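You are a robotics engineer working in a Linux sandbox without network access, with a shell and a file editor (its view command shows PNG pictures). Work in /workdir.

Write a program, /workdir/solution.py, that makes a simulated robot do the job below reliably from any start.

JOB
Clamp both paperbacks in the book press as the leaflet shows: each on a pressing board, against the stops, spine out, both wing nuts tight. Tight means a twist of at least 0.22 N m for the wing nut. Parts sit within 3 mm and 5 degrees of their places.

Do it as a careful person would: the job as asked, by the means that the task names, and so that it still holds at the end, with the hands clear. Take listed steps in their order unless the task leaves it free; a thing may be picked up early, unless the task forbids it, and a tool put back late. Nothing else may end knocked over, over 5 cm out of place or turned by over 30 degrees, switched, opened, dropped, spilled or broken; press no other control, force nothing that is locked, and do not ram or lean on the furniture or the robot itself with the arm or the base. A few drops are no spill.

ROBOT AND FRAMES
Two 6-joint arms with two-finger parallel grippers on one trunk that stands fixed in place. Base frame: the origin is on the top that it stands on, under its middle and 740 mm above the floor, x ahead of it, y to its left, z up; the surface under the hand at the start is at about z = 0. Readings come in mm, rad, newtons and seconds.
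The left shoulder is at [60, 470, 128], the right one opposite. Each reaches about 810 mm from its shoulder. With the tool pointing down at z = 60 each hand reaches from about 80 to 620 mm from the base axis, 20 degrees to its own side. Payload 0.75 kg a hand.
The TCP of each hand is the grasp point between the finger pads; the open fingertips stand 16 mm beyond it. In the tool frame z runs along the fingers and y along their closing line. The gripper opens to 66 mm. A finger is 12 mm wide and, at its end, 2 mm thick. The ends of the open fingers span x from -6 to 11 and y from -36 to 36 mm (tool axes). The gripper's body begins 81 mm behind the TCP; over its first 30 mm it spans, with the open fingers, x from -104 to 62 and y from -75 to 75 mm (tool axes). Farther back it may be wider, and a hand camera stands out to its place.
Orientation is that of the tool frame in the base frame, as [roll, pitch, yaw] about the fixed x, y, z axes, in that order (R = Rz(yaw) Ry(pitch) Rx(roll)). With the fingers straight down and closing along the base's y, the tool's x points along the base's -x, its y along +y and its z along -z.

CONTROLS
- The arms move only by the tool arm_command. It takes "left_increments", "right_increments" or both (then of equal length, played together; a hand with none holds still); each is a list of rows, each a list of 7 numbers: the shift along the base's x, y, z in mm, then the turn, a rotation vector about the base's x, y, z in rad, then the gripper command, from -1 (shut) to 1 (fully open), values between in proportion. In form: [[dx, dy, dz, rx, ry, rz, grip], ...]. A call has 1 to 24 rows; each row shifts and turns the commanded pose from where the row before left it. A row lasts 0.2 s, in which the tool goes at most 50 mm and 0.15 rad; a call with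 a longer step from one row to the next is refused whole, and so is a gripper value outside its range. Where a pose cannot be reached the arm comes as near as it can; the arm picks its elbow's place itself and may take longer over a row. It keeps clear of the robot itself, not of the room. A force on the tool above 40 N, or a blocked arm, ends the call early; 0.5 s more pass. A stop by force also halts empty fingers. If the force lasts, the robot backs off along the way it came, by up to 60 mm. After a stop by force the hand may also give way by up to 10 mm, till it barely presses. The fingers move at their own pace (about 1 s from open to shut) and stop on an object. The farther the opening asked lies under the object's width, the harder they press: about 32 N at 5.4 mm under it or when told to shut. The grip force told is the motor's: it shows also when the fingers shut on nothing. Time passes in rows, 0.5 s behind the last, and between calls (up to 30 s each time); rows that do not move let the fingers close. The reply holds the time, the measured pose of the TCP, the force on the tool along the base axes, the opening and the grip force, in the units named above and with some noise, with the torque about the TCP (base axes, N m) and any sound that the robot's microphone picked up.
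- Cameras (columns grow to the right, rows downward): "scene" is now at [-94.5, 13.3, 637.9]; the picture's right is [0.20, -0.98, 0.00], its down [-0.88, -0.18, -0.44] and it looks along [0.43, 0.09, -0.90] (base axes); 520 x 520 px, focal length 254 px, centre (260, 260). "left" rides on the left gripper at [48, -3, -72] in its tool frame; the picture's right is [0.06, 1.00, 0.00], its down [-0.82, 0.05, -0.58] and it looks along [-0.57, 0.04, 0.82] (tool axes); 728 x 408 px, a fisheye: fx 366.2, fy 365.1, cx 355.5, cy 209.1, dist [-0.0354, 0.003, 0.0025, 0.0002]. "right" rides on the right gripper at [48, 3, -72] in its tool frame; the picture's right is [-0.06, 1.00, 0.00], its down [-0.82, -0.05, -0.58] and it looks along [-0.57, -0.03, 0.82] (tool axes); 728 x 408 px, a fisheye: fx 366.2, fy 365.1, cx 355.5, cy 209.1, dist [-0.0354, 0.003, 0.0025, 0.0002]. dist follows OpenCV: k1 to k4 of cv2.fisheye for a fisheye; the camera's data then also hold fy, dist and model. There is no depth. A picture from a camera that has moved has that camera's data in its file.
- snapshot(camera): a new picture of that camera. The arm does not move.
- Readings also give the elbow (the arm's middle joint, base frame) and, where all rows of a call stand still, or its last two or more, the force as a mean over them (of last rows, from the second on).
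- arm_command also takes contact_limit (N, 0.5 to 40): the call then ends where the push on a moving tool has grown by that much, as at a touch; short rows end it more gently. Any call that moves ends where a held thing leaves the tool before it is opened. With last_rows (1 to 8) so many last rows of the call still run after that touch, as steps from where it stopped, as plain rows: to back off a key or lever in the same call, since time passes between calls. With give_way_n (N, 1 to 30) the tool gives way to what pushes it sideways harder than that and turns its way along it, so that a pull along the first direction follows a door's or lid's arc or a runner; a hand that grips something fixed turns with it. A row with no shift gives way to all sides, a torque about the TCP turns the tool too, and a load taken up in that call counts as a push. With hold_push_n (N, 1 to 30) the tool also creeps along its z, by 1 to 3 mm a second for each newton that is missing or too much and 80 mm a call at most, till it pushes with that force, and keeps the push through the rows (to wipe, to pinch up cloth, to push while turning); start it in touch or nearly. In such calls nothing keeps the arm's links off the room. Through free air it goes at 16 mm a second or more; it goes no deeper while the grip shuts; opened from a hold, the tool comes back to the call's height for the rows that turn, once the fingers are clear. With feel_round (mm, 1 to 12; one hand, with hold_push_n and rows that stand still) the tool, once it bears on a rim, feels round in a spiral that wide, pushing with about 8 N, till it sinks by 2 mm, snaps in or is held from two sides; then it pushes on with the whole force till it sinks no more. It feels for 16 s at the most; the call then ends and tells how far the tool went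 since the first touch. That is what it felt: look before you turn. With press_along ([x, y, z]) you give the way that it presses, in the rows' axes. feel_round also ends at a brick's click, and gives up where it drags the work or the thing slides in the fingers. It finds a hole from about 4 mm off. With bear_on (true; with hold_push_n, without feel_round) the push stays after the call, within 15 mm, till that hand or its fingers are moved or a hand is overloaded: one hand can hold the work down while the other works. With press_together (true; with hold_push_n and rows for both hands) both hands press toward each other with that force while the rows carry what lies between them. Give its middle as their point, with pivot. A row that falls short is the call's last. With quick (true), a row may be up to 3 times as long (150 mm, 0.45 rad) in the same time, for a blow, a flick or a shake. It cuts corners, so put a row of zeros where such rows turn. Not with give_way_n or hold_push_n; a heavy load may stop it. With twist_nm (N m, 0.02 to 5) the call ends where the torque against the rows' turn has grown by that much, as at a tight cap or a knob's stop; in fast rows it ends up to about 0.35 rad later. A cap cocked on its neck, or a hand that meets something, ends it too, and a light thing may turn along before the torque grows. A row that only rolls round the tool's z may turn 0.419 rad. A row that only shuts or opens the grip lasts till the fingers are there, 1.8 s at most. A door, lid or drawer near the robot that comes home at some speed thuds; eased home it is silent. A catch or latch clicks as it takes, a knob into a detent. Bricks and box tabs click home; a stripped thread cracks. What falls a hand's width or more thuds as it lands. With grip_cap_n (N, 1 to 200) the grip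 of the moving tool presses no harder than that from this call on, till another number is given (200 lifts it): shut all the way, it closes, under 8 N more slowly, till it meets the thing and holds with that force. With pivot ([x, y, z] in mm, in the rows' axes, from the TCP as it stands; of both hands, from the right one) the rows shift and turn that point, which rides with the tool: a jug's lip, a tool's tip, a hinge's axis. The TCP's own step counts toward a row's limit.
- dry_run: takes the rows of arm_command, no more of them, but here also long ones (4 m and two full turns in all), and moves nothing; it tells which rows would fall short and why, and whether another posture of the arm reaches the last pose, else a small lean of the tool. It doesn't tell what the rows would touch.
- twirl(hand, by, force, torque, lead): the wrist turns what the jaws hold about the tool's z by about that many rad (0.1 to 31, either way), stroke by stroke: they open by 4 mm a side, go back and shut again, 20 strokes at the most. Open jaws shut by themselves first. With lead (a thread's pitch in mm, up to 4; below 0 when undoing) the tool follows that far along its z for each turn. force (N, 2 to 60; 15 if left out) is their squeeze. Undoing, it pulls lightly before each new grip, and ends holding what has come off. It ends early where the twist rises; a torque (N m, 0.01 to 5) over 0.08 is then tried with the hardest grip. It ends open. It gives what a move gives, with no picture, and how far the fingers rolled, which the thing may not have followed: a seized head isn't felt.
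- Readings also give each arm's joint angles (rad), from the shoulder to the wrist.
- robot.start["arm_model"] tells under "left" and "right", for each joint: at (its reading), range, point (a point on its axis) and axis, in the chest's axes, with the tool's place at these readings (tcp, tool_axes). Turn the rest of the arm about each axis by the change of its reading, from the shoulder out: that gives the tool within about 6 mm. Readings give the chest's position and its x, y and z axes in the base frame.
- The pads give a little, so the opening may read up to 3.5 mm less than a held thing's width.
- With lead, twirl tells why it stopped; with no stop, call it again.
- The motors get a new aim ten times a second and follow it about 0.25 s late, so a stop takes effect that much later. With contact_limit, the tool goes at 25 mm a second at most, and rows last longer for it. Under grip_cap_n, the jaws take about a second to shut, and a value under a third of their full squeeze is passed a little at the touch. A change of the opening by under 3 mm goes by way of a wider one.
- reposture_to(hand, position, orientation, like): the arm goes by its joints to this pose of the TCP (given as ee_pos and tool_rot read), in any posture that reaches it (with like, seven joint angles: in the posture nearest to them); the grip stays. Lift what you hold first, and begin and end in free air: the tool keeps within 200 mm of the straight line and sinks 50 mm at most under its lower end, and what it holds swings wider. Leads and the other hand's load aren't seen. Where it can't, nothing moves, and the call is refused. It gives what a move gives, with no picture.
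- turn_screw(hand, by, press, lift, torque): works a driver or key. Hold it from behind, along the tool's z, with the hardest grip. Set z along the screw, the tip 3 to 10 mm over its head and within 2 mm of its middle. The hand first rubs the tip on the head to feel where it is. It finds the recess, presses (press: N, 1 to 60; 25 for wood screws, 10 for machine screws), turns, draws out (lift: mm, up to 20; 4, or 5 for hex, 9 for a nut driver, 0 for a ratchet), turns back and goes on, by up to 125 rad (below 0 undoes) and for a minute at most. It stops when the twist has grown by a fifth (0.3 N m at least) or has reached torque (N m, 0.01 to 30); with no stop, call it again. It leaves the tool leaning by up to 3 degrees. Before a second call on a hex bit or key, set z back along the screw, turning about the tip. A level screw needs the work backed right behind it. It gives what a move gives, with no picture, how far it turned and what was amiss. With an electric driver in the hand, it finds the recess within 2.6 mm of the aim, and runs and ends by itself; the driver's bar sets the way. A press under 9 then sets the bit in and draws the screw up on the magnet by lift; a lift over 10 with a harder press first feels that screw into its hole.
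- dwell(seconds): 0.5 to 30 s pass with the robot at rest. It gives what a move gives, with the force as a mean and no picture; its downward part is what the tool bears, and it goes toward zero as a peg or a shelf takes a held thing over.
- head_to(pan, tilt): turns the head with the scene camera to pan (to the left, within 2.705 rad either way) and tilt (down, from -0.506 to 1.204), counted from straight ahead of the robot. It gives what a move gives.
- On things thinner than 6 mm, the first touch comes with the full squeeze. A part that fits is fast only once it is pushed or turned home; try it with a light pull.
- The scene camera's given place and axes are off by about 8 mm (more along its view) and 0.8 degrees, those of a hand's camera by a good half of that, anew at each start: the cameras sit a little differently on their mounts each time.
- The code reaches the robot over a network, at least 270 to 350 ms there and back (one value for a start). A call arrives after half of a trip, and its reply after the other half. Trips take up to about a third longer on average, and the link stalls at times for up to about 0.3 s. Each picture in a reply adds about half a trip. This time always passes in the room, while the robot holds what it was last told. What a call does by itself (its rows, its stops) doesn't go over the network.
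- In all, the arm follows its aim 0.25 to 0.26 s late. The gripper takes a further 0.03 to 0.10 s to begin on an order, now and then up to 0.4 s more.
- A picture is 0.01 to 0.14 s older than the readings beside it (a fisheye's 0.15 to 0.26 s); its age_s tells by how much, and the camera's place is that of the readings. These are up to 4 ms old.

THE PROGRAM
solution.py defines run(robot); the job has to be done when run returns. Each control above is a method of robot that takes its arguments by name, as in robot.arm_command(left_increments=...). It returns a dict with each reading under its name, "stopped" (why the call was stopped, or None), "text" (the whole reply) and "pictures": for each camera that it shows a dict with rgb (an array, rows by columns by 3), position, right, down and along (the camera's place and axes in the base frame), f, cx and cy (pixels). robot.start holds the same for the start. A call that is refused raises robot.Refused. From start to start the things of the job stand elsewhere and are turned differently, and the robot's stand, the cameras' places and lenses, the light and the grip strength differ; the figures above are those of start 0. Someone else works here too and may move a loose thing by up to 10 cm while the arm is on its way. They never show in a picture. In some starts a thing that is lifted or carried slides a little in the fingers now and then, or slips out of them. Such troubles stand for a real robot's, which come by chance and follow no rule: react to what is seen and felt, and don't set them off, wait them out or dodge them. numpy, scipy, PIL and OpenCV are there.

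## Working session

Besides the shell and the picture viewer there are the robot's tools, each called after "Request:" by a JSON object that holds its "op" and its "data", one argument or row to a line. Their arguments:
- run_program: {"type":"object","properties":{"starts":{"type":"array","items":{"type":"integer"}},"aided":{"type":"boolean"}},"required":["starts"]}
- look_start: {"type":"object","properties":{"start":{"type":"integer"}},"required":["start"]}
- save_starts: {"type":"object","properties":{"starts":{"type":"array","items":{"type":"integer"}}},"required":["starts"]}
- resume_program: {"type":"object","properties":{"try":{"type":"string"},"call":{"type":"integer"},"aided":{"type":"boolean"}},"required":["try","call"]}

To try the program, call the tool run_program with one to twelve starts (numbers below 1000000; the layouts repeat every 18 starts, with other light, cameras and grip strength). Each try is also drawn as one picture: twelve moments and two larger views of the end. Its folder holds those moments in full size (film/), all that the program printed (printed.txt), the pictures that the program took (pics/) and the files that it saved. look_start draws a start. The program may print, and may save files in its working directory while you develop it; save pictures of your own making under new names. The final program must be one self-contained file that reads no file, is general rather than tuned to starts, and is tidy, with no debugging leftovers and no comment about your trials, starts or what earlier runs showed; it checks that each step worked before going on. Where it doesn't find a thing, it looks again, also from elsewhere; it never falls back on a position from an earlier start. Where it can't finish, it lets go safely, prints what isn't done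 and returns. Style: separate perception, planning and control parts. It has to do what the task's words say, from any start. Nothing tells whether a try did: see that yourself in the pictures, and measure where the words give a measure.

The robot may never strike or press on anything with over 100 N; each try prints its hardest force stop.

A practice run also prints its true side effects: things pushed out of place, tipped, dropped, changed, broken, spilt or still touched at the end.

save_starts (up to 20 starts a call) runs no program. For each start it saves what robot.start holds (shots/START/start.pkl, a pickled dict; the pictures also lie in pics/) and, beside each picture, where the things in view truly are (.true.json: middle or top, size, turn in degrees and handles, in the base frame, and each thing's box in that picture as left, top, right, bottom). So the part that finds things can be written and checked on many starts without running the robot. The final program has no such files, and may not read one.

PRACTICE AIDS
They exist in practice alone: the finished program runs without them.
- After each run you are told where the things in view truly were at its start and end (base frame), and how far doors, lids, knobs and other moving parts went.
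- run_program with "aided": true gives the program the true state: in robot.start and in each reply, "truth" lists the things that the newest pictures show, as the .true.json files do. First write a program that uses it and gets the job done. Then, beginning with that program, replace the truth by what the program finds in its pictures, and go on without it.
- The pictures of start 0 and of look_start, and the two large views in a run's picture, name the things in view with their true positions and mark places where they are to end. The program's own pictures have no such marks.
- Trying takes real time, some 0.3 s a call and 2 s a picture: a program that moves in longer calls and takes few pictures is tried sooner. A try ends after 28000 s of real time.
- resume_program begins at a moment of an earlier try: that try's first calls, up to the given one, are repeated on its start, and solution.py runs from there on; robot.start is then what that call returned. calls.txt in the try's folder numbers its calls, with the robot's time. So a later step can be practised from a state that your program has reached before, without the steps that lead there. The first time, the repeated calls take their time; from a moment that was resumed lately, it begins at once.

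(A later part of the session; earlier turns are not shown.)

Request:
{"op": "run_program", "data": {
  "starts": [72,73,76,77,78,80,81,85,86,87,88,89]
}}

```text
start 72: the program ran to its end; ended at 1803 s after 779 calls; force stops 0; side effects: none; picture: runs/031_start72/film.png
truly, at the start (base frame, mm): press base middle [178.0, 136.0, 67.0], turned -178.0 degrees; pressing board middle [237.0, 388.0, 27.0], turned -94.0 degrees; green paperback middle [348.0, -121.0, 61.0], turned -93.0 degrees; pressing board middle [355.0, 379.0, 27.0], turned -94.0 degrees; pink paperback middle [345.0, -176.0, 61.0], turned -93.0 degrees; press platen middle [201.0, -199.0, 43.0], turned -93.0 degrees; wing nut middle [300.0, -273.0, 20.0], turned 11.0 degrees; wing nut middle [396.0, -305.0, 20.0], turned -133.0 degrees; press parts holder middle [289.0, -204.0, 15.0], turned -93.0 degrees; book press leaflet middle [556.0, -6.0, 133.0], turned -93.0 degrees; chalk packet middle [630.0, -385.0, 70.0], turned -93.0 degrees; board rest middle [296.0, 384.0, 11.0], turned -94.0 degrees; eraser packet middle [630.0, -385.0, 42.0], turned -88.0 degrees; staple packet middle [630.0, -385.0, 14.0], turned -91.0 degrees; book pocket packet middle [610.0, -505.0, 85.0], turned -88.0 degrees; carbon paper packet middle [610.0, -505.0, 51.0], turned -91.0 degrees
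truly, at the end (base frame, mm): press base middle [178.0, 136.0, 67.0], turned -178.0 degrees; pressing board middle [177.0, 136.0, 83.0], turned -178.0 degrees; green paperback middle [178.0, 142.0, 69.0], turned 179.0 degrees; pressing board middle [179.0, 137.0, 54.0], turned 2.0 degrees; pink paperback middle [176.0, 142.0, 96.0], turned -179.0 degrees; press platen middle [179.0, 136.0, 126.0], turned 2.0 degrees; wing nut middle [268.0, 140.0, 133.0], turned 24.0 degrees; wing nut middle [88.0, 133.0, 133.0], turned -152.0 degrees; board rest middle [296.0, 384.0, 11.0], turned -94.0 degrees; book pocket packet middle [610.0, -505.0, 85.0], turned -88.0 degrees; press parts holder middle [289.0, -204.0, 15.0], turned -93.0 degrees; drawing pin packet middle [630.0, 525.0, 70.0], turned -91.0 degrees; price tag packet middle [610.0, 645.0, 85.0], turned -86.0 degrees; carbon paper packet middle [610.0, -505.0, 51.0], turned -91.0 degrees; paper clip packet middle [630.0, 525.0, 42.0], turned -86.0 degrees
Both paperbacks are clamped.

start 73: the program ran to its end; ended at 1710 s after 744 calls; force stops 0; side effects: none; picture: runs/031_start73/film.png
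truly, at the start (base frame, mm): press base middle [214.0, 77.0, 67.0], turned -13.0 degrees; pressing board middle [273.0, 468.0, 27.0], turned -107.0 degrees; green paperback middle [410.0, -85.0, 61.0], turned -90.0 degrees; pressing board middle [386.0, 434.0, 27.0], turned -107.0 degrees; pink paperback middle [410.0, -140.0, 61.0], turned -90.0 degrees; press platen middle [267.0, -170.0, 43.0], turned -90.0 degrees; wing nut middle [372.0, -249.0, 20.0], turned 60.0 degrees; wing nut middle [459.0, -239.0, 20.0], turned -152.0 degrees; press parts holder middle [355.0, -170.0, 15.0], turned -90.0 degrees; book press leaflet middle [622.0, 133.0, 133.0], turned -91.0 degrees; chalk packet middle [680.0, -335.0, 70.0], turned -93.0 degrees; eraser packet middle [680.0, -335.0, 42.0], turned -88.0 degrees; staple packet middle [680.0, -335.0, 14.0], turned -91.0 degrees; board rest middle [329.0, 451.0, 11.0], turned -107.0 degrees; book pocket packet middle [660.0, -455.0, 85.0], turned -88.0 degrees; carbon paper packet middle [660.0, -455.0, 51.0], turned -91.0 degrees
truly, at the end (base frame, mm): press base middle [214.0, 77.0, 67.0], turned -13.0 degrees; pressing board middle [215.0, 78.0, 83.0], turned -13.0 degrees; green paperback middle [212.0, 71.0, 69.0], turned 145.0 degrees; pressing board middle [215.0, 76.0, 54.0], turned -13.0 degrees; pink paperback middle [211.0, 71.0, 96.0], turned 160.0 degrees; press platen middle [213.0, 76.0, 126.0], turned -13.0 degrees; wing nut middle [126.0, 97.0, 132.0], turned 17.0 degrees; wing nut middle [302.0, 57.0, 133.0], turned 90.0 degrees; board rest middle [329.0, 451.0, 11.0], turned -107.0 degrees
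Both paperbacks are clamped.

start 76: the program ran to its end; ended at 1209 s after 481 calls; force stops 0; side effects: none; picture: runs/031_start76/film.png
truly, at the start (base frame, mm): press base middle [237.0, 135.0, 67.0], turned 177.0 degrees; pressing board middle [288.0, 472.0, 27.0], turned -108.0 degrees; green paperback middle [409.0, -79.0, 61.0], turned -91.0 degrees; pressing board middle [400.0, 435.0, 27.0], turned -108.0 degrees; pink paperback middle [408.0, -134.0, 61.0], turned -91.0 degrees; press platen middle [265.0, -162.0, 43.0], turned -91.0 degrees; wing nut middle [340.0, -220.0, 20.0], turned 61.0 degrees; wing nut middle [619.0, -202.0, 12.0], turned 177.0 degrees; press parts holder middle [353.0, -163.0, 15.0], turned -91.0 degrees; book press leaflet middle [615.0, 143.0, 133.0], turned -90.0 degrees; chalk packet middle [680.0, -335.0, 70.0], turned -93.0 degrees; eraser packet middle [680.0, -335.0, 42.0], turned -88.0 degrees
truly, at the end (base frame, mm): press base middle [237.0, 135.0, 67.0], turned 177.0 degrees; pressing board middle [237.0, 136.0, 83.0], turned -4.0 degrees; green paperback middle [238.0, 141.0, 69.0], turned 87.0 degrees; pressing board middle [236.0, 135.0, 55.0], turned -3.0 degrees; pink paperback middle [238.0, 141.0, 96.0], turned 88.0 degrees; press platen middle [237.0, 135.0, 126.0], turned -3.0 degrees; wing nut middle [147.0, 140.0, 135.0], turned -9.0 degrees; wing nut middle [695.0, -261.0, 12.0], turned 175.0 degrees; board rest middle [344.0, 454.0, 11.0], turned -108.0 degrees
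Trouble: no hand can bring the wing nut to its place.
Trouble: no hand can bring the wing nut to its place.
Trouble: no hand can bring the wing nut to its place.
Trouble: no hand can bring the wing nut to its place.
Not done: screw on the second wing nut, tighten the wing nuts.

start 77: the program ran to its end; ended at 1643 s after 624 calls; force stops 0; side effects: none; picture: runs/031_start77/film.png
truly, at the start (base frame, mm): press base middle [365.0, 19.0, 67.0], turned -169.0 degrees; pressing board middle [268.0, 424.0, 27.0], turned -116.0 degrees; green paperback middle [410.0, -135.0, 61.0], turned -90.0 degrees; pressing board middle [373.0, 372.0, 27.0], turned -116.0 degrees; pink paperback middle [410.0, -190.0, 61.0], turned -90.0 degrees; press platen middle [267.0, -220.0, 43.0], turned -90.0 degrees; wing nut middle [370.0, -323.0, 20.0], turned 33.0 degrees; wing nut middle [547.0, -304.0, 12.0], turned -75.0 degrees; press parts holder middle [355.0, -220.0, 15.0], turned -90.0 degrees; book press leaflet middle [614.0, 57.0, 133.0], turned -90.0 degrees; chalk packet middle [680.0, -385.0, 70.0], turned -93.0 degrees; eraser packet middle [680.0, -385.0, 42.0], turned -88.0 degrees; book pocket packet middle [660.0, -505.0, 85.0], turned -88.0 degrees; staple packet middle [680.0, -385.0, 14.0], turned -91.0 degrees; board rest middle [321.0, 398.0, 11.0], turned -116.0 degrees; carbon paper packet middle [660.0, -505.0, 51.0], turned -91.0 degrees
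truly, at the end (base frame, mm): press base middle [365.0, 19.0, 67.0], turned -169.0 degrees; pressing board middle [366.0, 19.0, 83.0], turned 10.0 degrees; green paperback middle [364.0, 25.0, 69.0], turned 106.0 degrees; pressing board middle [366.0, 19.0, 55.0], turned 10.0 degrees; pink paperback middle [363.0, 24.0, 96.0], turned 66.0 degrees; press platen middle [364.0, 18.0, 126.0], turned -169.0 degrees; wing nut middle [96.0, 160.0, 8.0], turned 144.0 degrees; wing nut middle [276.0, 2.0, 135.0], turned 175.0 degrees; board rest middle [321.0, 398.0, 11.0], turned -116.0 degrees; press parts holder middle [355.0, -220.0, 15.0], turned -90.0 degrees
Trouble: the wing nut slipped out.
Trouble: the right hand was stopped in row 1 (right hand): the held thing left the tool; the commanded pose is now the measured one.
Trouble: the left hand was stopped in row 9 (left hand): the held thing left the tool; the commanded pose is now the measured one.
Trouble: the wing nut isn't to be seen.
Not done: screw on the second wing nut, tighten the wing nuts.

start 78: the program ran to its end; ended at 1957 s after 861 calls; force stops 0; side effects: none; picture: runs/031_start78/film.png
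truly, at the start (base frame, mm): press base middle [236.0, 24.0, 67.0], turned -110.0 degrees; pressing board middle [252.0, 336.0, 27.0], turned -91.0 degrees; green paperback middle [408.0, -184.0, 61.0], turned -90.0 degrees; pressing board middle [370.0, 333.0, 27.0], turned -91.0 degrees; pink paperback middle [408.0, -239.0, 61.0], turned -90.0 degrees; press platen middle [265.0, -269.0, 43.0], turned -90.0 degrees; wing nut middle [368.0, -329.0, 20.0], turned -90.0 degrees; wing nut middle [431.0, -313.0, 20.0], turned 0.0 degrees; book press leaflet middle [553.0, 101.0, 133.0], turned -88.0 degrees; press parts holder middle [353.0, -269.0, 15.0], turned -90.0 degrees; board rest middle [311.0, 335.0, 11.0], turned -91.0 degrees
truly, at the end (base frame, mm): press base middle [236.0, 24.0, 67.0], turned -110.0 degrees; pressing board middle [236.0, 23.0, 83.0], turned -111.0 degrees; green paperback middle [230.0, 25.0, 69.0], turned 61.0 degrees; pressing board middle [236.0, 23.0, 54.0], turned -110.0 degrees; pink paperback middle [230.0, 24.0, 96.0], turned 67.0 degrees; press platen middle [234.0, 23.0, 126.0], turned -110.0 degrees; wing nut middle [267.0, 108.0, 132.0], turned 152.0 degrees; wing nut middle [204.0, -61.0, 133.0], turned -123.0 degrees; board rest middle [311.0, 335.0, 11.0], turned -91.0 degrees; press parts holder middle [353.0, -269.0, 15.0], turned -90.0 degrees
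Both paperbacks are clamped.

start 80: the program ran to its end; ended at 1899 s after 818 calls; force stops 0; side effects: none; picture: runs/031_start80/film.png
truly, at the start (base frame, mm): press base middle [352.0, 106.0, 67.0], turned 137.0 degrees; pressing board middle [260.0, 453.0, 27.0], turned -101.0 degrees; green paperback middle [410.0, -85.0, 61.0], turned -90.0 degrees; pressing board middle [375.0, 430.0, 27.0], turned -101.0 degrees; pink paperback middle [410.0, -140.0, 61.0], turned -90.0 degrees; press platen middle [267.0, -170.0, 43.0], turned -90.0 degrees; wing nut middle [356.0, -257.0, 20.0], turned 19.0 degrees; wing nut middle [474.0, -252.0, 20.0], turned -36.0 degrees; press parts holder middle [355.0, -170.0, 15.0], turned -90.0 degrees; book press leaflet middle [627.0, 114.0, 133.0], turned -91.0 degrees; board rest middle [318.0, 441.0, 11.0], turned -101.0 degrees; chalk packet middle [680.0, -335.0, 70.0], turned -93.0 degrees
truly, at the end (base frame, mm): press base middle [352.0, 106.0, 67.0], turned 136.0 degrees; pressing board middle [351.0, 107.0, 54.0], turned 137.0 degrees; green paperback middle [356.0, 110.0, 69.0], turned -156.0 degrees; pressing board middle [352.0, 107.0, 83.0], turned 137.0 degrees; pink paperback middle [355.0, 111.0, 96.0], turned -169.0 degrees; press platen middle [353.0, 106.0, 126.0], turned -44.0 degrees; wing nut middle [417.0, 44.0, 133.0], turned -47.0 degrees; wing nut middle [287.0, 168.0, 133.0], turned 90.0 degrees; board rest middle [318.0, 441.0, 11.0], turned -101.0 degrees
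Both paperbacks are clamped.

start 81: the program ran to its end; ended at 790 s after 324 calls; force stops 0; side effects: none; picture: runs/031_start81/film.png
truly, at the start (base frame, mm): press base middle [327.0, 36.0, 67.0], turned -121.0 degrees; pressing board middle [220.0, 325.0, 27.0], turned -85.0 degrees; green paperback middle [410.0, -185.0, 61.0], turned -90.0 degrees; pressing board middle [338.0, 336.0, 27.0], turned -85.0 degrees; pink paperback middle [410.0, -240.0, 61.0], turned -90.0 degrees; press platen middle [173.0, -245.0, 26.0], turned -101.0 degrees; wing nut middle [387.0, -373.0, 20.0], turned 136.0 degrees; wing nut middle [495.0, -334.0, 20.0], turned -56.0 degrees; press parts holder middle [356.0, -270.0, 15.0], turned -90.0 degrees; book pocket packet middle [660.0, -555.0, 85.0], turned -88.0 degrees; chalk packet middle [680.0, -435.0, 70.0], turned -93.0 degrees; book press leaflet middle [628.0, 92.0, 133.0], turned -90.0 degrees; carbon paper packet middle [660.0, -555.0, 51.0], turned -91.0 degrees; board rest middle [279.0, 330.0, 11.0], turned -85.0 degrees; eraser packet middle [680.0, -435.0, 42.0], turned -88.0 degrees; receipt slip packet middle [660.0, -555.0, 17.0], turned -86.0 degrees
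truly, at the end (base frame, mm): press base middle [327.0, 36.0, 67.0], turned -121.0 degrees; pressing board middle [327.0, 35.0, 55.0], turned 59.0 degrees; green paperback middle [322.0, 40.0, 69.0], turned 150.0 degrees; pressing board middle [327.0, 35.0, 83.0], turned -121.0 degrees; pink paperback middle [322.0, 40.0, 96.0], turned 149.0 degrees; press platen middle [328.0, 37.0, 126.0], turned -121.0 degrees; wing nut middle [387.0, -373.0, 20.0], turned 136.0 degrees; wing nut middle [495.0, -334.0, 20.0], turned -56.0 degrees; board rest middle [279.0, 330.0, 11.0], turned -85.0 degrees; press parts holder middle [356.0, -270.0, 15.0], turned -90.0 degrees
Trouble: the right hand was stopped in row 5 (right hand): the held thing left the tool; the commanded pose is now the measured one.
Trouble: no hand can bring the wing nut to its place.
Trouble: no hand can bring the wing nut to its place.
Trouble: no hand can bring the wing nut to its place.
Trouble: no hand can bring the wing nut to its place.
Not done: screw on the first wing nut, screw on the second wing nut, tighten the wing nuts.

start 85: the program ran to its end; ended at 1817 s after 779 calls; force stops 0; side effects: none; picture: runs/031_start85/film.png
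truly, at the start (base frame, mm): press base middle [262.0, 148.0, 67.0], turned 37.0 degrees; pressing board middle [302.0, 459.0, 27.0], turned -103.0 degrees; green paperback middle [410.0, -85.0, 61.0], turned -90.0 degrees; pressing board middle [417.0, 432.0, 27.0], turned -103.0 degrees; pink paperback middle [410.0, -140.0, 61.0], turned -90.0 degrees; press platen middle [267.0, -170.0, 43.0], turned -90.0 degrees; wing nut middle [369.0, -201.0, 20.0], turned -105.0 degrees; wing nut middle [519.0, -219.0, 7.0], turned 66.0 degrees; press parts holder middle [355.0, -170.0, 15.0], turned -90.0 degrees; book press leaflet middle [629.0, 164.0, 133.0], turned -89.0 degrees; board rest middle [359.0, 445.0, 11.0], turned -103.0 degrees
truly, at the end (base frame, mm): press base middle [262.0, 148.0, 67.0], turned 37.0 degrees; pressing board middle [262.0, 149.0, 54.0], turned -143.0 degrees; green paperback middle [267.0, 145.0, 69.0], turned -21.0 degrees; pressing board middle [262.0, 148.0, 83.0], turned -143.0 degrees; pink paperback middle [268.0, 143.0, 96.0], turned -7.0 degrees; press platen middle [262.0, 149.0, 126.0], turned -143.0 degrees; wing nut middle [190.0, 94.0, 133.0], turned 49.0 degrees; wing nut middle [334.0, 203.0, 133.0], turned -62.0 degrees; board rest middle [359.0, 445.0, 11.0], turned -103.0 degrees
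Both paperbacks are clamped.

start 86: the program ran to its end; ended at 1783 s after 769 calls; force stops 0; side effects: none; picture: runs/031_start86/film.png
truly, at the start (base frame, mm): press base middle [194.0, 126.0, 67.0], turned -172.0 degrees; pressing board middle [220.0, 398.0, 27.0], turned -89.0 degrees; green paperback middle [354.0, -81.0, 61.0], turned -92.0 degrees; pressing board middle [338.0, 399.0, 27.0], turned -89.0 degrees; pink paperback middle [352.0, -136.0, 61.0], turned -92.0 degrees; press platen middle [208.0, -161.0, 43.0], turned -92.0 degrees; wing nut middle [309.0, -225.0, 20.0], turned -92.0 degrees; wing nut middle [418.0, -200.0, 20.0], turned -93.0 degrees; press parts holder middle [296.0, -164.0, 15.0], turned -92.0 degrees; book press leaflet middle [534.0, 195.0, 133.0], turned -85.0 degrees; board rest middle [279.0, 398.0, 11.0], turned -89.0 degrees; chalk packet middle [630.0, -335.0, 70.0], turned -93.0 degrees; eraser packet middle [630.0, -335.0, 42.0], turned -88.0 degrees; staple packet middle [630.0, -335.0, 14.0], turned -91.0 degrees; book pocket packet middle [610.0, -455.0, 85.0], turned -88.0 degrees
truly, at the end (base frame, mm): press base middle [194.0, 126.0, 67.0], turned -172.0 degrees; pressing board middle [194.0, 126.0, 83.0], turned 8.0 degrees; green paperback middle [194.0, 132.0, 69.0], turned 165.0 degrees; pressing board middle [193.0, 125.0, 54.0], turned -172.0 degrees; pink paperback middle [195.0, 132.0, 96.0], turned 176.0 degrees; press platen middle [195.0, 126.0, 126.0], turned 7.0 degrees; wing nut middle [105.0, 114.0, 132.0], turned -51.0 degrees; wing nut middle [283.0, 138.0, 133.0], turned -148.0 degrees; board rest middle [279.0, 398.0, 11.0], turned -89.0 degrees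; book pocket packet middle [610.0, -455.0, 85.0], turned -88.0 degrees; carbon paper packet middle [610.0, -455.0, 51.0], turned -91.0 degrees; drawing pin packet middle [630.0, 575.0, 70.0], turned -91.0 degrees
Trouble: the right hand was stopped in row 8 (right hand): the held thing left the tool; the commanded pose is now the measured one.
Both paperbacks are clamped.

start 87: the program ran to its end; ended at 1794 s after 735 calls; force stops 1, the hardest at 40 N; side effects: none; picture: runs/031_start87/film.png
truly, at the start (base frame, mm): press base middle [229.0, 105.0, 67.0], turned 28.0 degrees; pressing board middle [277.0, 432.0, 27.0], turned -76.0 degrees; green paperback middle [410.0, -85.0, 61.0], turned -90.0 degrees; pressing board middle [392.0, 461.0, 27.0], turned -76.0 degrees; pink paperback middle [410.0, -140.0, 61.0], turned -90.0 degrees; press platen middle [267.0, -170.0, 43.0], turned -90.0 degrees; wing nut middle [355.0, -204.0, 20.0], turned 68.0 degrees; wing nut middle [477.0, -198.0, 20.0], turned 35.0 degrees; press parts holder middle [355.0, -170.0, 15.0], turned -90.0 degrees; book press leaflet middle [612.0, 133.0, 133.0], turned -90.0 degrees; chalk packet middle [680.0, -335.0, 70.0], turned -93.0 degrees; board rest middle [335.0, 447.0, 11.0], turned -76.0 degrees
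truly, at the end (base frame, mm): press base middle [229.0, 105.0, 67.0], turned 28.0 degrees; pressing board middle [230.0, 105.0, 54.0], turned 28.0 degrees; green paperback middle [231.0, 100.0, 69.0], turned 23.0 degrees; pressing board middle [230.0, 106.0, 83.0], turned 28.0 degrees; pink paperback middle [233.0, 101.0, 96.0], turned 12.0 degrees; press platen middle [230.0, 105.0, 126.0], turned -152.0 degrees; wing nut middle [149.0, 64.0, 133.0], turned -38.0 degrees; wing nut middle [309.0, 147.0, 133.0], turned 14.0 degrees; board rest middle [334.0, 447.0, 11.0], turned -76.0 degrees
Trouble: the right hand was stopped in row 2 (right hand): the force on the tool passed its limit at 40 N (the readings are from after the stop); the commanded pose is now the measured one.
Both paperbacks are clamped.

start 88: the program ran to its end; ended at 1657 s after 714 calls; force stops 0; side effects: none; picture: runs/031_start88/film.png
truly, at the start (base frame, mm): press base middle [345.0, 138.0, 67.0], turned -101.0 degrees; pressing board middle [283.0, 466.0, 27.0], turned -102.0 degrees; green paperback middle [410.0, -85.0, 61.0], turned -90.0 degrees; pressing board middle [398.0, 442.0, 27.0], turned -102.0 degrees; pink paperback middle [410.0, -140.0, 61.0], turned -90.0 degrees; press platen middle [267.0, -170.0, 43.0], turned -90.0 degrees; wing nut middle [353.0, -207.0, 20.0], turned 144.0 degrees; wing nut middle [474.0, -241.0, 20.0], turned -54.0 degrees; press parts holder middle [355.0, -170.0, 15.0], turned -90.0 degrees; book press leaflet middle [615.0, 79.0, 133.0], turned -89.0 degrees; board rest middle [341.0, 454.0, 11.0], turned -102.0 degrees; chalk packet middle [680.0, -335.0, 70.0], turned -93.0 degrees
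truly, at the end (base frame, mm): press base middle [344.0, 139.0, 67.0], turned -102.0 degrees; pressing board middle [344.0, 139.0, 83.0], turned -102.0 degrees; green paperback middle [338.0, 141.0, 69.0], turned 68.0 degrees; pressing board middle [344.0, 138.0, 54.0], turned -102.0 degrees; pink paperback middle [337.0, 139.0, 96.0], turned 74.0 degrees; press platen middle [344.0, 139.0, 126.0], turned 78.0 degrees; wing nut middle [362.0, 227.0, 132.0], turned 59.0 degrees; wing nut middle [325.0, 50.0, 133.0], turned -132.0 degrees; board rest middle [341.0, 454.0, 11.0], turned -102.0 degrees
Both paperbacks are clamped.

start 89: the program ran to its end; ended at 2133 s after 899 calls; force stops 0; side effects: none; picture: runs/031_start89/film.png
truly, at the start (base frame, mm): press base middle [361.0, 16.0, 67.0], turned -10.0 degrees; pressing board middle [277.0, 266.0, 27.0], turned -57.0 degrees; green paperback middle [410.0, -135.0, 61.0], turned -90.0 degrees; pressing board middle [376.0, 330.0, 27.0], turned -57.0 degrees; pink paperback middle [410.0, -190.0, 61.0], turned -90.0 degrees; press platen middle [267.0, -220.0, 43.0], turned -90.0 degrees; wing nut middle [370.0, -280.0, 20.0], turned -90.0 degrees; wing nut middle [484.0, -269.0, 20.0], turned -136.0 degrees; press parts holder middle [355.0, -220.0, 15.0], turned -90.0 degrees; book press leaflet middle [621.0, 43.0, 133.0], turned -88.0 degrees; board rest middle [326.0, 298.0, 11.0], turned -57.0 degrees; chalk packet middle [680.0, -385.0, 70.0], turned -93.0 degrees; eraser packet middle [680.0, -385.0, 42.0], turned -88.0 degrees; book pocket packet middle [660.0, -505.0, 85.0], turned -88.0 degrees; staple packet middle [680.0, -385.0, 14.0], turned -91.0 degrees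; carbon paper packet middle [660.0, -505.0, 51.0], turned -91.0 degrees
truly, at the end (base frame, mm): press base middle [367.0, 26.0, 67.0], turned -4.0 degrees; pressing board middle [368.0, 26.0, 83.0], turned -4.0 degrees; green paperback middle [366.0, 20.0, 69.0], turned 163.0 degrees; pressing board middle [368.0, 26.0, 54.0], turned -4.0 degrees; pink paperback middle [369.0, 19.0, 96.0], turned -179.0 degrees; press platen middle [368.0, 25.0, 126.0], turned 176.0 degrees; wing nut middle [278.0, 32.0, 133.0], turned 47.0 degrees; wing nut middle [457.0, 20.0, 133.0], turned 55.0 degrees; board rest middle [326.0, 298.0, 11.0], turned -57.0 degrees; press parts holder middle [355.0, -220.0, 15.0], turned -90.0 degrees
Both paperbacks are clamped.
```

```bash
cd /workdir && for s in 76 81; do echo "== $s"; awk '/STEP 6|STEP 7/{f=1} f' runs/031_start$s/log.txt | grep -E "STEP|PLAN|PRINT|STOPPED|SOUND|EXAMINE|SCAN|see .* wing nut" | grep -v "(0 0.00" | cut -c1-210 | (if [ $s = 76 ]; then awk '/STEP 7/{f=1} f'; else cat; fi) | head -32; done
```

```text
== 76
[445] STEP 7 screw_on t 1107.5 cpu 181
[445] PLAN wing nut places 0 0.1s None
[449]  see scene wing nut OK (118 0.98 0.15) chi 2 d [-5.6 -2.5 -5.2  2.6 -1.1  1.2] at [ 627.3 -206.2    8. ] yaw 166.8 up [-4.7  2.6 57. ] 
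[449] SCAN [('press', [241, 134, 67], 176), ('parts', [355, -166, 15], -91), ('leafl', [626, 140, 133], -90), ('wing ', [627, -206, 8], 167)]
[449] PLAN wing nut places 3431 5.5s ('right', 'grasp', [89], 'via', array([130., -30.,   0.,   0.,   0.,   0.]))
[452]  see right wing nut OK (116 0.80 0.28) chi 10 d [ 2.3  2.2 -0.1  2.  -1.9  2.4] at [ 624.9 -206.3    8.8] yaw 168.9 up [-2.9  4.2 57.1] 
[454]  see right wing nut FAIL (116 0.00 0.00) (116 0.00 0.00) chi 0 d [-0. -0.  0.  0.  0.  0.] at [ 624.9 -206.3    8.8] yaw 168.9 up [-2.9  4.2 57.1] 
[457] SCAN [('press', [240, 133, 67], 176), ('parts', [354, -166, 15], -91), ('leafl', [626, 140, 133], -90), ('wing ', [689, -260, 19], -23)]
[457] EXAMINE [('wing ', [150, 139, 134], 173, np.float64(1.0)), ('wing ', [689, -260, 19], -23, np.float64(1.0))]
[457] EXAMINE [('wing ', [150, 139, 134], 173, np.float64(1.0)), ('wing ', [689, -260, 19], -23, np.float64(1.0))]
[457] EXAMINE [('wing ', [150, 139, 134], 173, np.float64(1.0)), ('wing ', [689, -260, 19], -23, np.float64(1.0))]
[457] EXAMINE [('wing ', [150, 139, 134], 173, np.float64(1.0)), ('wing ', [689, -260, 19], -23, np.float64(1.0))]
[457] PLAN wing nut places 0 0.2s None
[459]  see scene wing nut OK (58 0.92 0.16) chi 1 d [ 7.6 -0.  -5.6 -1.9 -0.7 -1.8] at [ 699.  -263.4   11.5] yaw -23.8 up [ 1.   3.2 57.2] 
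[459] SCAN [('press', [240, 133, 67], 176), ('parts', [354, -166, 15], -91), ('leafl', [626, 140, 133], -90), ('wing ', [699, -263, 12], -24)]
[459] EXAMINE [('wing ', [150, 139, 134], 173, np.float64(1.0)), ('wing ', [699, -263, 12], -24, np.float64(1.0))]
[459] EXAMINE [('wing ', [150, 139, 134], 173, np.float64(1.0)), ('wing ', [699, -263, 12], -24, np.float64(1.0))]
[459] EXAMINE [('wing ', [150, 139, 134], 173, np.float64(1.0)), ('wing ', [699, -263, 12], -24, np.float64(1.0))]
[459] EXAMINE [('wing ', [150, 139, 134], 173, np.float64(1.0)), ('wing ', [699, -263, 12], -24, np.float64(1.0))]
[459] PLAN wing nut places 3421 6.1s None
[459] EXAMINE [('wing ', [150, 139, 134], 173, np.float64(1.0)), ('wing ', [699, -263, 12], -24, np.float64(1.0))]
[459] PRINT Trouble: no hand can bring the wing nut to its place.
[463]  see scene wing nut OK (38 1.00 0.15) chi 1 d [ 0.3 -1.2 -1.2 -3.7 -3.4 -4.4] at [ 698.4 -264.2   10.5] yaw -26.9 up [-0.1  6.9 56.9] 
[463] SCAN [('press', [240, 133, 67], 176), ('parts', [354, -166, 15], -91), ('leafl', [626, 140, 133], -90), ('wing ', [698, -264, 10], -27)]
[463] EXAMINE [('wing ', [150, 139, 134], 173, np.float64(1.0)), ('wing ', [698, -264, 10], -27, np.float64(0.99))]
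[463] EXAMINE [('wing ', [150, 139, 134], 173, np.float64(1.0)), ('wing ', [698, -264, 10], -27, np.float64(0.99))]
[463] EXAMINE [('wing ', [150, 139, 134], 173, np.float64(1.0)), ('wing ', [698, -264, 10], -27, np.float64(0.99))]
[463] EXAMINE [('wing ', [150, 139, 134], 173, np.float64(1.0)), ('wing ', [698, -264, 10], -27, np.float64(0.99))]
[463] EXAMINE [('wing ', [150, 139, 134], 173, np.float64(1.0)), ('wing ', [698, -264, 10], -27, np.float64(0.99))]
[463] EXAMINE [('wing ', [150, 139, 134], 173, np.float64(1.0)), ('wing ', [698, -264, 10], -27, np.float64(0.99))]
[463] EXAMINE [('wing ', [150, 139, 134], 173, np.float64(1.0)), ('wing ', [698, -264, 10], -27, np.float64(0.99))]
[463] EXAMINE [('wing ', [150, 139, 134], 173, np.float64(1.0)), ('wing ', [698, -264, 10], -27, np.float64(0.99))]
== 81
[299] STEP 6 screw_on t 721.0 cpu 126
[299] EXAMINE [('wing ', [716, 612, 15], -173, np.float64(1.0)), ('wing ', [380, -377, 22], 119, np.float64(1.0))]
[299] EXAMINE [('wing ', [716, 612, 15], -173, np.float64(1.0)), ('wing ', [380, -377, 22], 119, np.float64(1.0))]
[299] EXAMINE [('wing ', [716, 612, 15], -173, np.float64(1.0)), ('wing ', [380, -377, 22], 119, np.float64(1.0))]
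[299] EXAMINE [('wing ', [716, 612, 15], -173, np.float64(1.0)), ('wing ', [380, -377, 22], 119, np.float64(1.0))]
[299] EXAMINE [('wing ', [716, 612, 15], -173, np.float64(1.0)), ('wing ', [380, -377, 22], 119, np.float64(1.0))]
[299] EXAMINE [('wing ', [716, 612, 15], -173, np.float64(1.0)), ('wing ', [380, -377, 22], 119, np.float64(1.0))]
[299] EXAMINE [('wing ', [716, 612, 15], -173, np.float64(1.0)), ('wing ', [380, -377, 22], 119, np.float64(1.0))]
[299] EXAMINE [('wing ', [716, 612, 15], -173, np.float64(1.0)), ('wing ', [380, -377, 22], 119, np.float64(1.0))]
[299] PLAN wing nut places 0 0.2s None
[302]  see scene wing nut OK (146 0.89 0.21) chi 1 d [-3.6 -1.6 -4.7  1.6 -0.3  1.2] at [ 382.  -378.6   18.3] yaw 120.4 up [ 2.5  1.7 57.2] 
[302] SCAN [('press', [325, 33, 67], -121), ('wing ', [715, 611, 15], -173), ('parts', [353, -273, 15], -90), ('leafl', [642, 92, 133], -90), ('wing ', [382, -379, 18], 120)]
[302] EXAMINE [('wing ', [715, 611, 15], -173, np.float64(1.0)), ('wing ', [382, -379, 18], 120, np.float64(1.0))]
[302] EXAMINE [('wing ', [715, 611, 15], -173, np.float64(1.0)), ('wing ', [382, -379, 18], 120, np.float64(1.0))]
[302] EXAMINE [('wing ', [715, 611, 15], -173, np.float64(1.0)), ('wing ', [382, -379, 18], 120, np.float64(1.0))]
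[302] EXAMINE [('wing ', [715, 611, 15], -173, np.float64(1.0)), ('wing ', [382, -379, 18], 120, np.float64(1.0))]
[302] PLAN wing nut places 3382 4.9s None
[302] EXAMINE [('wing ', [715, 611, 15], -173, np.float64(1.0)), ('wing ', [382, -379, 18], 120, np.float64(1.0))]
[302] PRINT Trouble: no hand can bring the wing nut to its place.
[306]  see scene wing nut OK (141 0.91 0.18) chi 1 d [-3.  -1.1 -3.7  1.7 -0.4  0.7] at [ 383.8 -380.2   15.6] yaw 120.8 up [ 3.5  2.  57.2] 
[306] SCAN [('press', [325, 33, 67], -121), ('wing ', [715, 611, 15], -173), ('parts', [353, -273, 15], -90), ('leafl', [642, 92, 133], -90), ('wing ', [384, -380, 16], 121)]
[306] EXAMINE [('wing ', [715, 611, 15], -173, np.float64(1.0)), ('wing ', [384, -380, 16], 121, np.float64(1.0))]
[306] EXAMINE [('wing ', [715, 611, 15], -173, np.float64(1.0)), ('wing ', [384, -380, 16], 121, np.float64(1.0))]
[306] EXAMINE [('wing ', [715, 611, 15], -173, np.float64(1.0)), ('wing ', [384, -380, 16], 121, np.float64(1.0))]
[306] EXAMINE [('wing ', [715, 611, 15], -173, np.float64(1.0)), ('wing ', [384, -380, 16], 121, np.float64(1.0))]
[306] EXAMINE [('wing ', [715, 611, 15], -173, np.float64(1.0)), ('wing ', [384, -380, 16], 121, np.float64(1.0))]
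[306] EXAMINE [('wing ', [715, 611, 15], -173, np.float64(1.0)), ('wing ', [384, -380, 16], 121, np.float64(1.0))]
[306] EXAMINE [('wing ', [715, 611, 15], -173, np.float64(1.0)), ('wing ', [384, -380, 16], 121, np.float64(1.0))]
[306] EXAMINE [('wing ', [715, 611, 15], -173, np.float64(1.0)), ('wing ', [384, -380, 16], 121, np.float64(1.0))]
[306] PLAN wing nut places 0 0.3s None
[308]  see scene wing nut OK (141 0.91 0.16) chi 0 d [-2.6 -1.  -3.   1.3 -0.3  0.4] at [ 385.5 -381.6   13.2] yaw 121.0 up [ 4.3  2.3 57.1] 
[308] SCAN [('press', [325, 33, 67], -121), ('wing ', [715, 611, 15], -173), ('parts', [353, -273, 15], -90), ('leafl', [642, 92, 133], -90), ('wing ', [385, -382, 13], 121)]
```

```bash
cd /workdir && awk '/STEP 7/{f=1} f' runs/031_start77/log.txt | grep -E "STEP|PLAN|PRINT|STOPPED|SOUND|EXAMINE|hold|CLEAR|see .* wing nut" | grep -v "(0 0.00" | cut -c1-230 | head -90
```

```text
[426] STEP 7 screw_on t 1057.5 cpu 174
[433] EXAMINE [('wing ', [277, 4, 134], 178, np.float64(1.0)), ('wing ', [373, -322, 19], -147, np.float64(1.0))]
[433] PLAN wing nut places 0 0.1s ('right', 'grasp', [31], 'final', array([454.5,  38.3, 128.7,  -0.1,  -0.2,  41. ]))
[436]  see right wing nut OK (128 0.89 0.69) chi 1 d [-0.2  0.6 -0.6 -0.3 -0.2  0.1] at [ 373.1 -321.9   19.1] yaw -146.8 up [-0.6  0.3 57.3] 
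[436]  see right parts holder OK (137 0.91 0.90) chi 1 d [ 0.7  0.7  0.2  0.1  0.1 -0. ] at [ 356.7 -218.3   15.2] yaw -89.7 up [-0.1  0.1 57.3] 
[438]  see right wing nut OK (128 0.91 0.66) chi 2 d [-1.   0.1  1.2 -0.1  0.4 -0.1] at [ 373.1 -321.1   19.7] yaw -146.7 up [-0.8  0.2 57.3] 
[438]  see right parts holder OK (70 0.63 0.94) chi 3 d [ 0.1  0.5 -0.6 -0.1  0.3  0. ] at [ 356.9 -218.3   15.1] yaw -89.6 up [-0.1  0.  57.3] 
[440]  see right wing nut OK (118 0.88 0.70) chi 2 d [-0.1  0.   1.  -0.   0.6 -0.1] at [ 373.1 -321.    20.5] yaw -146.8 up [-1.   0.1 57.3] 
[440]  see right parts holder OK (49 0.59 0.98) chi 4 d [-0.1  0.8 -0.2 -0.1  0.   0.1] at [ 357.1 -218.3   15. ] yaw -89.6 up [-0.1  0.  57.3] 
[443] PRINT Trouble: the wing nut slipped out.
[443] CLEAR left at [262.  498.8 309.1]  F [2.7 0.2 0.3] T [ 0.   -0.02  0.01] gap 23.8 0.1
[444] STOPPED arm_command stopped in row 1 (right hand): the held thing left the tool; the commanded pose is now the measured one
[444] CLEAR right at [ 378.  -317.5   67.1]  F [ 1.1  0.5 -0.1] T [-0.07  0.1  -0.03] gap 0.2 18.8
[454] EXAMINE [('wing ', [278, 4, 134], 178, np.float64(1.0))]
[459] EXAMINE [('wing ', [278, 4, 134], 178, np.float64(1.0))]
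[465] EXAMINE [('wing ', [278, 4, 134], 178, np.float64(1.0))]
[471] EXAMINE [('wing ', [278, 4, 134], 178, np.float64(1.0))]
[476] EXAMINE [('wing ', [278, 4, 134], 178, np.float64(1.0)), ('wing ', [396, -361, 9], 30, np.float64(-0.45))]
[479] EXAMINE [('wing ', [278, 4, 134], 178, np.float64(1.0))]
[484] EXAMINE [('wing ', [278, 4, 134], 178, np.float64(1.0)), ('wing ', [399, -366, 10], 16, np.float64(-0.46))]
[484] PLAN wing nut places 0 0.2s ('right', 'grasp', [51], 'final', array([ 455.2,   38.4,  128.8,    0.3,    0. , -169. ]))
[488]  see right wing nut OK (140 0.82 0.33) chi 1 d [-0.4 -0.5  1.2  0.6  0.1 -1.6] at [ 398.4 -366.7    9.8] yaw 16.5 up [ 12.8 -49.1 -26.7] 
[488]  see right parts holder OK (85 0.99 0.70) chi 3 d [-0.2  1.8  0.9  0.1  0.9 -0.1] at [ 357.6 -218.3   14.9] yaw -89.7 up [-0.1 -0.  57.3] 
[490]  see right wing nut OK (140 0.71 0.23) (140 0.71 0.23) chi 1 d [ 0.1 -0.5  0.5 -1.3  0.  -1.2] at [ 397.4 -366.7    9.4] yaw 17.1 up [ 13.1 -49.5 -25.7] 
[490]  see right parts holder OK (76 0.99 0.77) chi 4 d [ 0.8  0.5  2.1 -0.4  0.7  0.1] at [ 357.5 -218.5   15. ] yaw -89.7 up [-0.1 -0.1 57.3] 
[492]  see right wing nut OK (140 0.71 0.22) (131 0.79 0.22) chi 3 d [ 0.1  1.   0.4 -1.   0.  -1.1] at [ 397.2 -366.5    9. ] yaw 17.4 up [ 13.2 -49.9 -24.8] 
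[492]  see right parts holder OK (88 0.99 0.74) chi 2 d [-0.   0.6  1.2 -0.2  0.7 -0.1] at [ 357.5 -218.6   14.9] yaw -89.7 up [-0.1 -0.1 57.3] 
[496]  see right wing nut OK (125 0.59 0.25) (80 0.68 0.22) chi 6 d [-0.3 -0.5  0.5 -4.7  2.1 -1.1] at [ 392.1 -366.    41.4] yaw 20.0 up [ 16.  -50.8 -21.1] held [-0.8 -2.2  0.  -4.4  2.2 -1.3]
[496] hold right at [ 397.8 -379.8   50.7]  F [ -1.2  -0.7 -10.3] T [ 0.01 -0.35 -0.17] gap 41.6 23.6
[497] STOPPED arm_command stopped in row 1 (right hand): the held thing left the tool; the commanded pose is now the measured one
[497] PRINT Trouble: the right hand was stopped in row 1 (right hand): the held thing left the tool; the commanded pose is now the measured one.
[497] CLEAR left at [265.6 497.6 303.2]  F [ 0.9 -0.9  0.9] T [-0.01  0.18  0.  ] gap 65.9 0.0
[498] CLEAR right at [ 399.4 -378.7   53.5]  F [5.  0.3 1. ] T [0.11 0.18 0.06] gap 0.1 18.9
[509] EXAMINE [('wing ', [278, 4, 134], 178, np.float64(1.0)), ('wing ', [346, -369, 10], 95, np.float64(1.0))]
[509] PLAN wing nut places 0 0.1s None
[512]  see scene wing nut OK (149 0.99 0.35) chi 1 d [-0.3  1.1 -0.6  0.2  0.1 -0.1] at [ 345.1 -369.3    9.5] yaw 94.5 up [-0.5  0.3 57.3] 
[512] PLAN wing nut places 4245 6.4s ('right', 'grasp', [0], 'via', array([130.,  30.,   0.,   0.,   0.,  30.]))
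[515]  see right wing nut OK (155 0.96 0.21) chi 0 d [ 0.3  0.1  0.1  0.5 -0.2 -0. ] at [ 345.  -369.2    9.5] yaw 94.5 up [-0.1  0.3 57.3] 
[515]  see right parts holder OK (189 0.93 0.97) chi 3 d [ 0.9  0.4  0.6 -0.2 -0.1  0. ] at [ 357.5 -218.8   15. ] yaw -89.6 up [-0.  -0.1 57.3] 
[517]  see right wing nut OK (158 0.88 0.26) chi 1 d [ 0.1 -0.3  0.6  0.1 -0.1 -0.1] at [ 344.7 -368.6    9.8] yaw 94.6 up [-0.1  0.2 57.3] 
[517]  see right parts holder OK (108 0.98 0.85) chi 1 d [ 0.1  0.4  0.2 -0.1  0.2  0. ] at [ 357.6 -218.8   15. ] yaw -89.6 up [-0.  -0.1 57.3] 
[519]  see right wing nut OK (158 0.85 0.35) chi 1 d [ 0.4 -0.1  0.7 -0.1  0.   0. ] at [ 344.5 -368.6   10.1] yaw 94.6 up [-0.2  0.2 57.3] 
[519]  see right parts holder OK (108 1.00 0.75) chi 0 d [-0.  -0.   0.2  0.1  0.2  0.1] at [ 357.6 -218.8   15. ] yaw -89.6 up [-0.  -0.1 57.3] 
[523]  see right wing nut OK (127 0.79 0.37) chi 0 d [ 0.1  0.  -0.6 -0.6  0.4 -0.4] at [ 342.3 -368.1   43.4] yaw 94.0 up [-0.3  1.3 57.3] held [-0.3  0.1 -1.3 -0.1  1.2  0. ]
[523] hold right at [ 342.4 -368.    56.8]  F [ -1.6   0.5 -10.1] T [ 0.2  -0.35 -0.01] gap 41.9 23.4
[526]  see right wing nut OK (126 0.77 0.28) chi 1 d [ 0.   0.   0.3  0.1 -0.2  0. ] at [131.3  31.2  51.5] yaw 29.9 up [-0.2 -0.5 57.3] held [-0.2  0.1 -1.2 -0.1  1.1  0. ]
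[526] hold right at [131.2  30.9  64.6]  F [ -1.6 -11.1   0.5] T [-0.41 -0.04  0.06] gap 41.9 23.6
[532]  see right wing nut OK (158 0.86 0.37) chi 0 d [ 0.1  0.3 -0.2 -0.2  0.3  0.3] at [127.5  30.3  11. ] yaw 30.3 up [ 0.1  0.2 57.3] 
[532] PLAN wing nut places 0 0.1s ('left', 'grasp', [2], 'final', array([455.2,  38. , 128.9,  -0.1,  -0.3,  55.9]))
[537]  see left wing nut OK (150 0.96 0.55) chi 0 d [ 0.3  0.4  0.1 -0.2 -0.2  0.1] at [127.6  30.5  11. ] yaw 30.4 up [ 0.   0.3 57.3] 
[537]  see left parts holder OK (458 0.88 0.59) chi 1 d [ 0.2  0.3  0.9  0.2 -0.   0.1] at [ 357.6 -218.8   15.1] yaw -89.6 up [-0.1 -0.1 57.3] 
[540]  see left wing nut OK (153 0.94 0.48) chi 1 d [ 0.3  0.5 -0.7 -0.2 -0.1 -0.1] at [127.4  30.8  10.8] yaw 30.4 up [-0.1  0.3 57.3] 
[540]  see left parts holder OK (405 0.83 0.49) chi 0 d [-0.  -0.1  0.1  0.1  0.   0. ] at [ 357.6 -218.8   15. ] yaw -89.6 up [-0.1 -0.1 57.3] 
[542]  see left wing nut OK (153 0.88 0.52) chi 2 d [ 0.6  0.3 -0.3 -0.2 -0.3 -0.1] at [127.5  30.8  10.8] yaw 30.4 up [-0.2  0.3 57.3] 
[542]  see left parts holder OK (381 0.85 0.44) chi 1 d [ 0.4 -0.2  0.3  0.2  0.1  0. ] at [ 357.6 -218.8   15. ] yaw -89.6 up [-0.1 -0.1 57.3] 
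[546]  see left wing nut OK (125 0.75 0.31) chi 0 d [-0.1 -0.3  0.6 -0.8 -0.1  0.1] at [128.8  31.7  46.5] yaw 30.7 up [-1.1  0.1 57.3] held [ 0.   1.   0.3 -0.8 -0.3  0.2]
[546] hold left at [128.6  31.9  60.5]  F [ -0.5  -0.2 -10.3] T [-0.27  0.1  -0.15] gap 41.9 23.4
[547] STOPPED arm_command stopped in row 9 (left hand): the held thing left the tool; the commanded pose is now the measured one
[547] PRINT Trouble: the left hand was stopped in row 9 (left hand): the held thing left the tool; the commanded pose is now the measured one.
[547] CLEAR left at [181.8 105.7 180.2]  F [ 1.4 -0.6  5.7] T [0.16 0.09 0.07] gap 0.0 18.8
[551] CLEAR right at [ 261.9 -498.   307.4]  F [-1.   1.1 -0.1] T [ 0.    0.07 -0.03] gap 59.8 0.1
[559] EXAMINE [('wing ', [278, 4, 134], 178, np.float64(1.0))]
[565] EXAMINE [('wing ', [278, 4, 134], 178, np.float64(1.0))]
[571] EXAMINE [('wing ', [278, 4, 134], 178, np.float64(1.0))]
[577] EXAMINE [('wing ', [278, 4, 134], 178, np.float64(1.0))]
[579] EXAMINE [('wing ', [278, 4, 134], 178, np.float64(1.0))]
[581] EXAMINE [('wing ', [278, 4, 134], 178, np.float64(1.0))]
[585] EXAMINE [('wing ', [278, 4, 134], 178, np.float64(1.0))]
[588] EXAMINE [('wing ', [278, 4, 134], 178, np.float64(1.0))]
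[591] EXAMINE [('wing ', [278, 4, 134], 178, np.float64(1.0))]
[593] EXAMINE [('wing ', [278, 4, 134], 178, np.float64(1.0))]
[596] EXAMINE [('wing ', [278, 4, 134], 178, np.float64(1.0))]
[599] EXAMINE [('wing ', [278, 4, 134], 178, np.float64(1.0))]
[603] EXAMINE [('wing ', [278, 4, 134], 178, np.float64(1.0))]
[606] EXAMINE [('wing ', [278, 4, 134], 178, np.float64(1.0))]
[610] EXAMINE [('wing ', [278, 4, 134], 178, np.float64(1.0))]
[612] EXAMINE [('wing ', [278, 4, 134], 178, np.float64(1.0))]
[615] EXAMINE [('wing ', [278, 4, 134], 178, np.float64(1.0))]
[617] EXAMINE [('wing ', [278, 4, 134], 178, np.float64(1.0))]
[617] PRINT Trouble: the wing nut isn't to be seen.
[617] CLEAR left at [441.7 259.8 195.9]  F [16.4 -8.1  5. ] T [ 0.04  0.23 -0.04] gap 66.1 0.1
[620] CLEAR right at [ 269.  -496.7  300.9]  F [ 4.7 -0.3  1.4] T [-0.04 -0.09 -0.04] gap 65.9 0.1
[624] STEP 8 park t 1642.7 cpu 321
[624] PRINT Not done: screw on the second wing nut, tighten the wing nuts.
```

```bash
cd /workdir && ls runs/031_start76/pics | grep png | tail -14 | tr '\n' ' '; echo; ls runs/031_start77/pics | grep png | tail -28 | tr '\n' ' '; echo; ls runs/031_start81/pics | grep png | tail -6 | tr '\n' ' '; echo; cat dev/crop.py dev/mont.py | cut -c1-200
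```

```text
478_left.png 485_left.png 496_scene.png 499_right.png 501_right.png 504_scene.png 506_scene.png 510_scene.png 512_scene.png 516_scene.png 518_scene.png 522_scene.png 524_scene.png 528_scene.png 
578_right.png 583_left.png 587_left.png 589_left.png 593_left.png 603_scene.png 606_left.png 609_scene.png 612_left.png 616_scene.png 618_left.png 621_scene.png 624_left.png 626_left.png 628_left.png 632_right.png 635_right.png 638_left.png 641_left.png 644_right.png 647_right.png 651_left.png 654_left.png 658_right.png 660_right.png 663_left.png 665_left.png 673_scene.png 
346_scene.png 350_scene.png 352_scene.png 356_scene.png 358_scene.png 362_scene.png 
import sys
from PIL import Image,ImageDraw
# crop.py out scale x0 y0 x1 y1 files...  (hand pictures from pics/ are turned by 180 like the overlays)
out,sc=sys.argv[1],int(sys.argv[2]);box=tuple(map(int,sys.argv[3:7]));ims=[]
for f in sys.argv[7:]:
    im=Image.open(f).convert('RGB')
    if '/pics/' in f and im.size[0]!=im.size[1]: im=im.rotate(180)
    im=im.crop(box);im=im.resize((im.size[0]*sc,im.size[1]*sc),Image.BICUBIC);ImageDraw.Draw(im).text((3,3),f.split('/')[-1],fill=(255,255,0));ims.append(im)
n=max(1,1500//ims[0].size[0]);W,H=ims[0].size
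M=Image.new('RGB',(W*min(n,len(ims)),H*((len(ims)+n-1)//n)))
for k,i in enumerate(ims): M.paste(i,(W*(k%n),H*(k//n)))
M.save(out)
import sys,glob
from PIL import Image,ImageDraw
# usage: mont.py out cols scale rot files...
out,cols,sc,rot=sys.argv[1],int(sys.argv[2]),float(sys.argv[3]),int(sys.argv[4])
fs=sys.argv[5:]
ims=[]
for f in fs:
    im=Image.open(f).convert('RGB')
    if rot and im.size[0]!=im.size[1]: im=im.rotate(rot)
    im=im.resize((int(im.size[0]*sc),int(im.size[1]*sc)),Image.LANCZOS)
    ImageDraw.Draw(im).text((3,3),f.split('/')[-1],fill=(255,255,0))
    ims.append(im)
W=max(i.size[0] for i in ims);H=max(i.size[1] for i in ims)
M=Image.new('RGB',(W*cols,H*((len(ims)+cols-1)//cols)))
for k,i in enumerate(ims): M.paste(i,(W*(k%cols),H*(k//cols)))
M.save(out)
```

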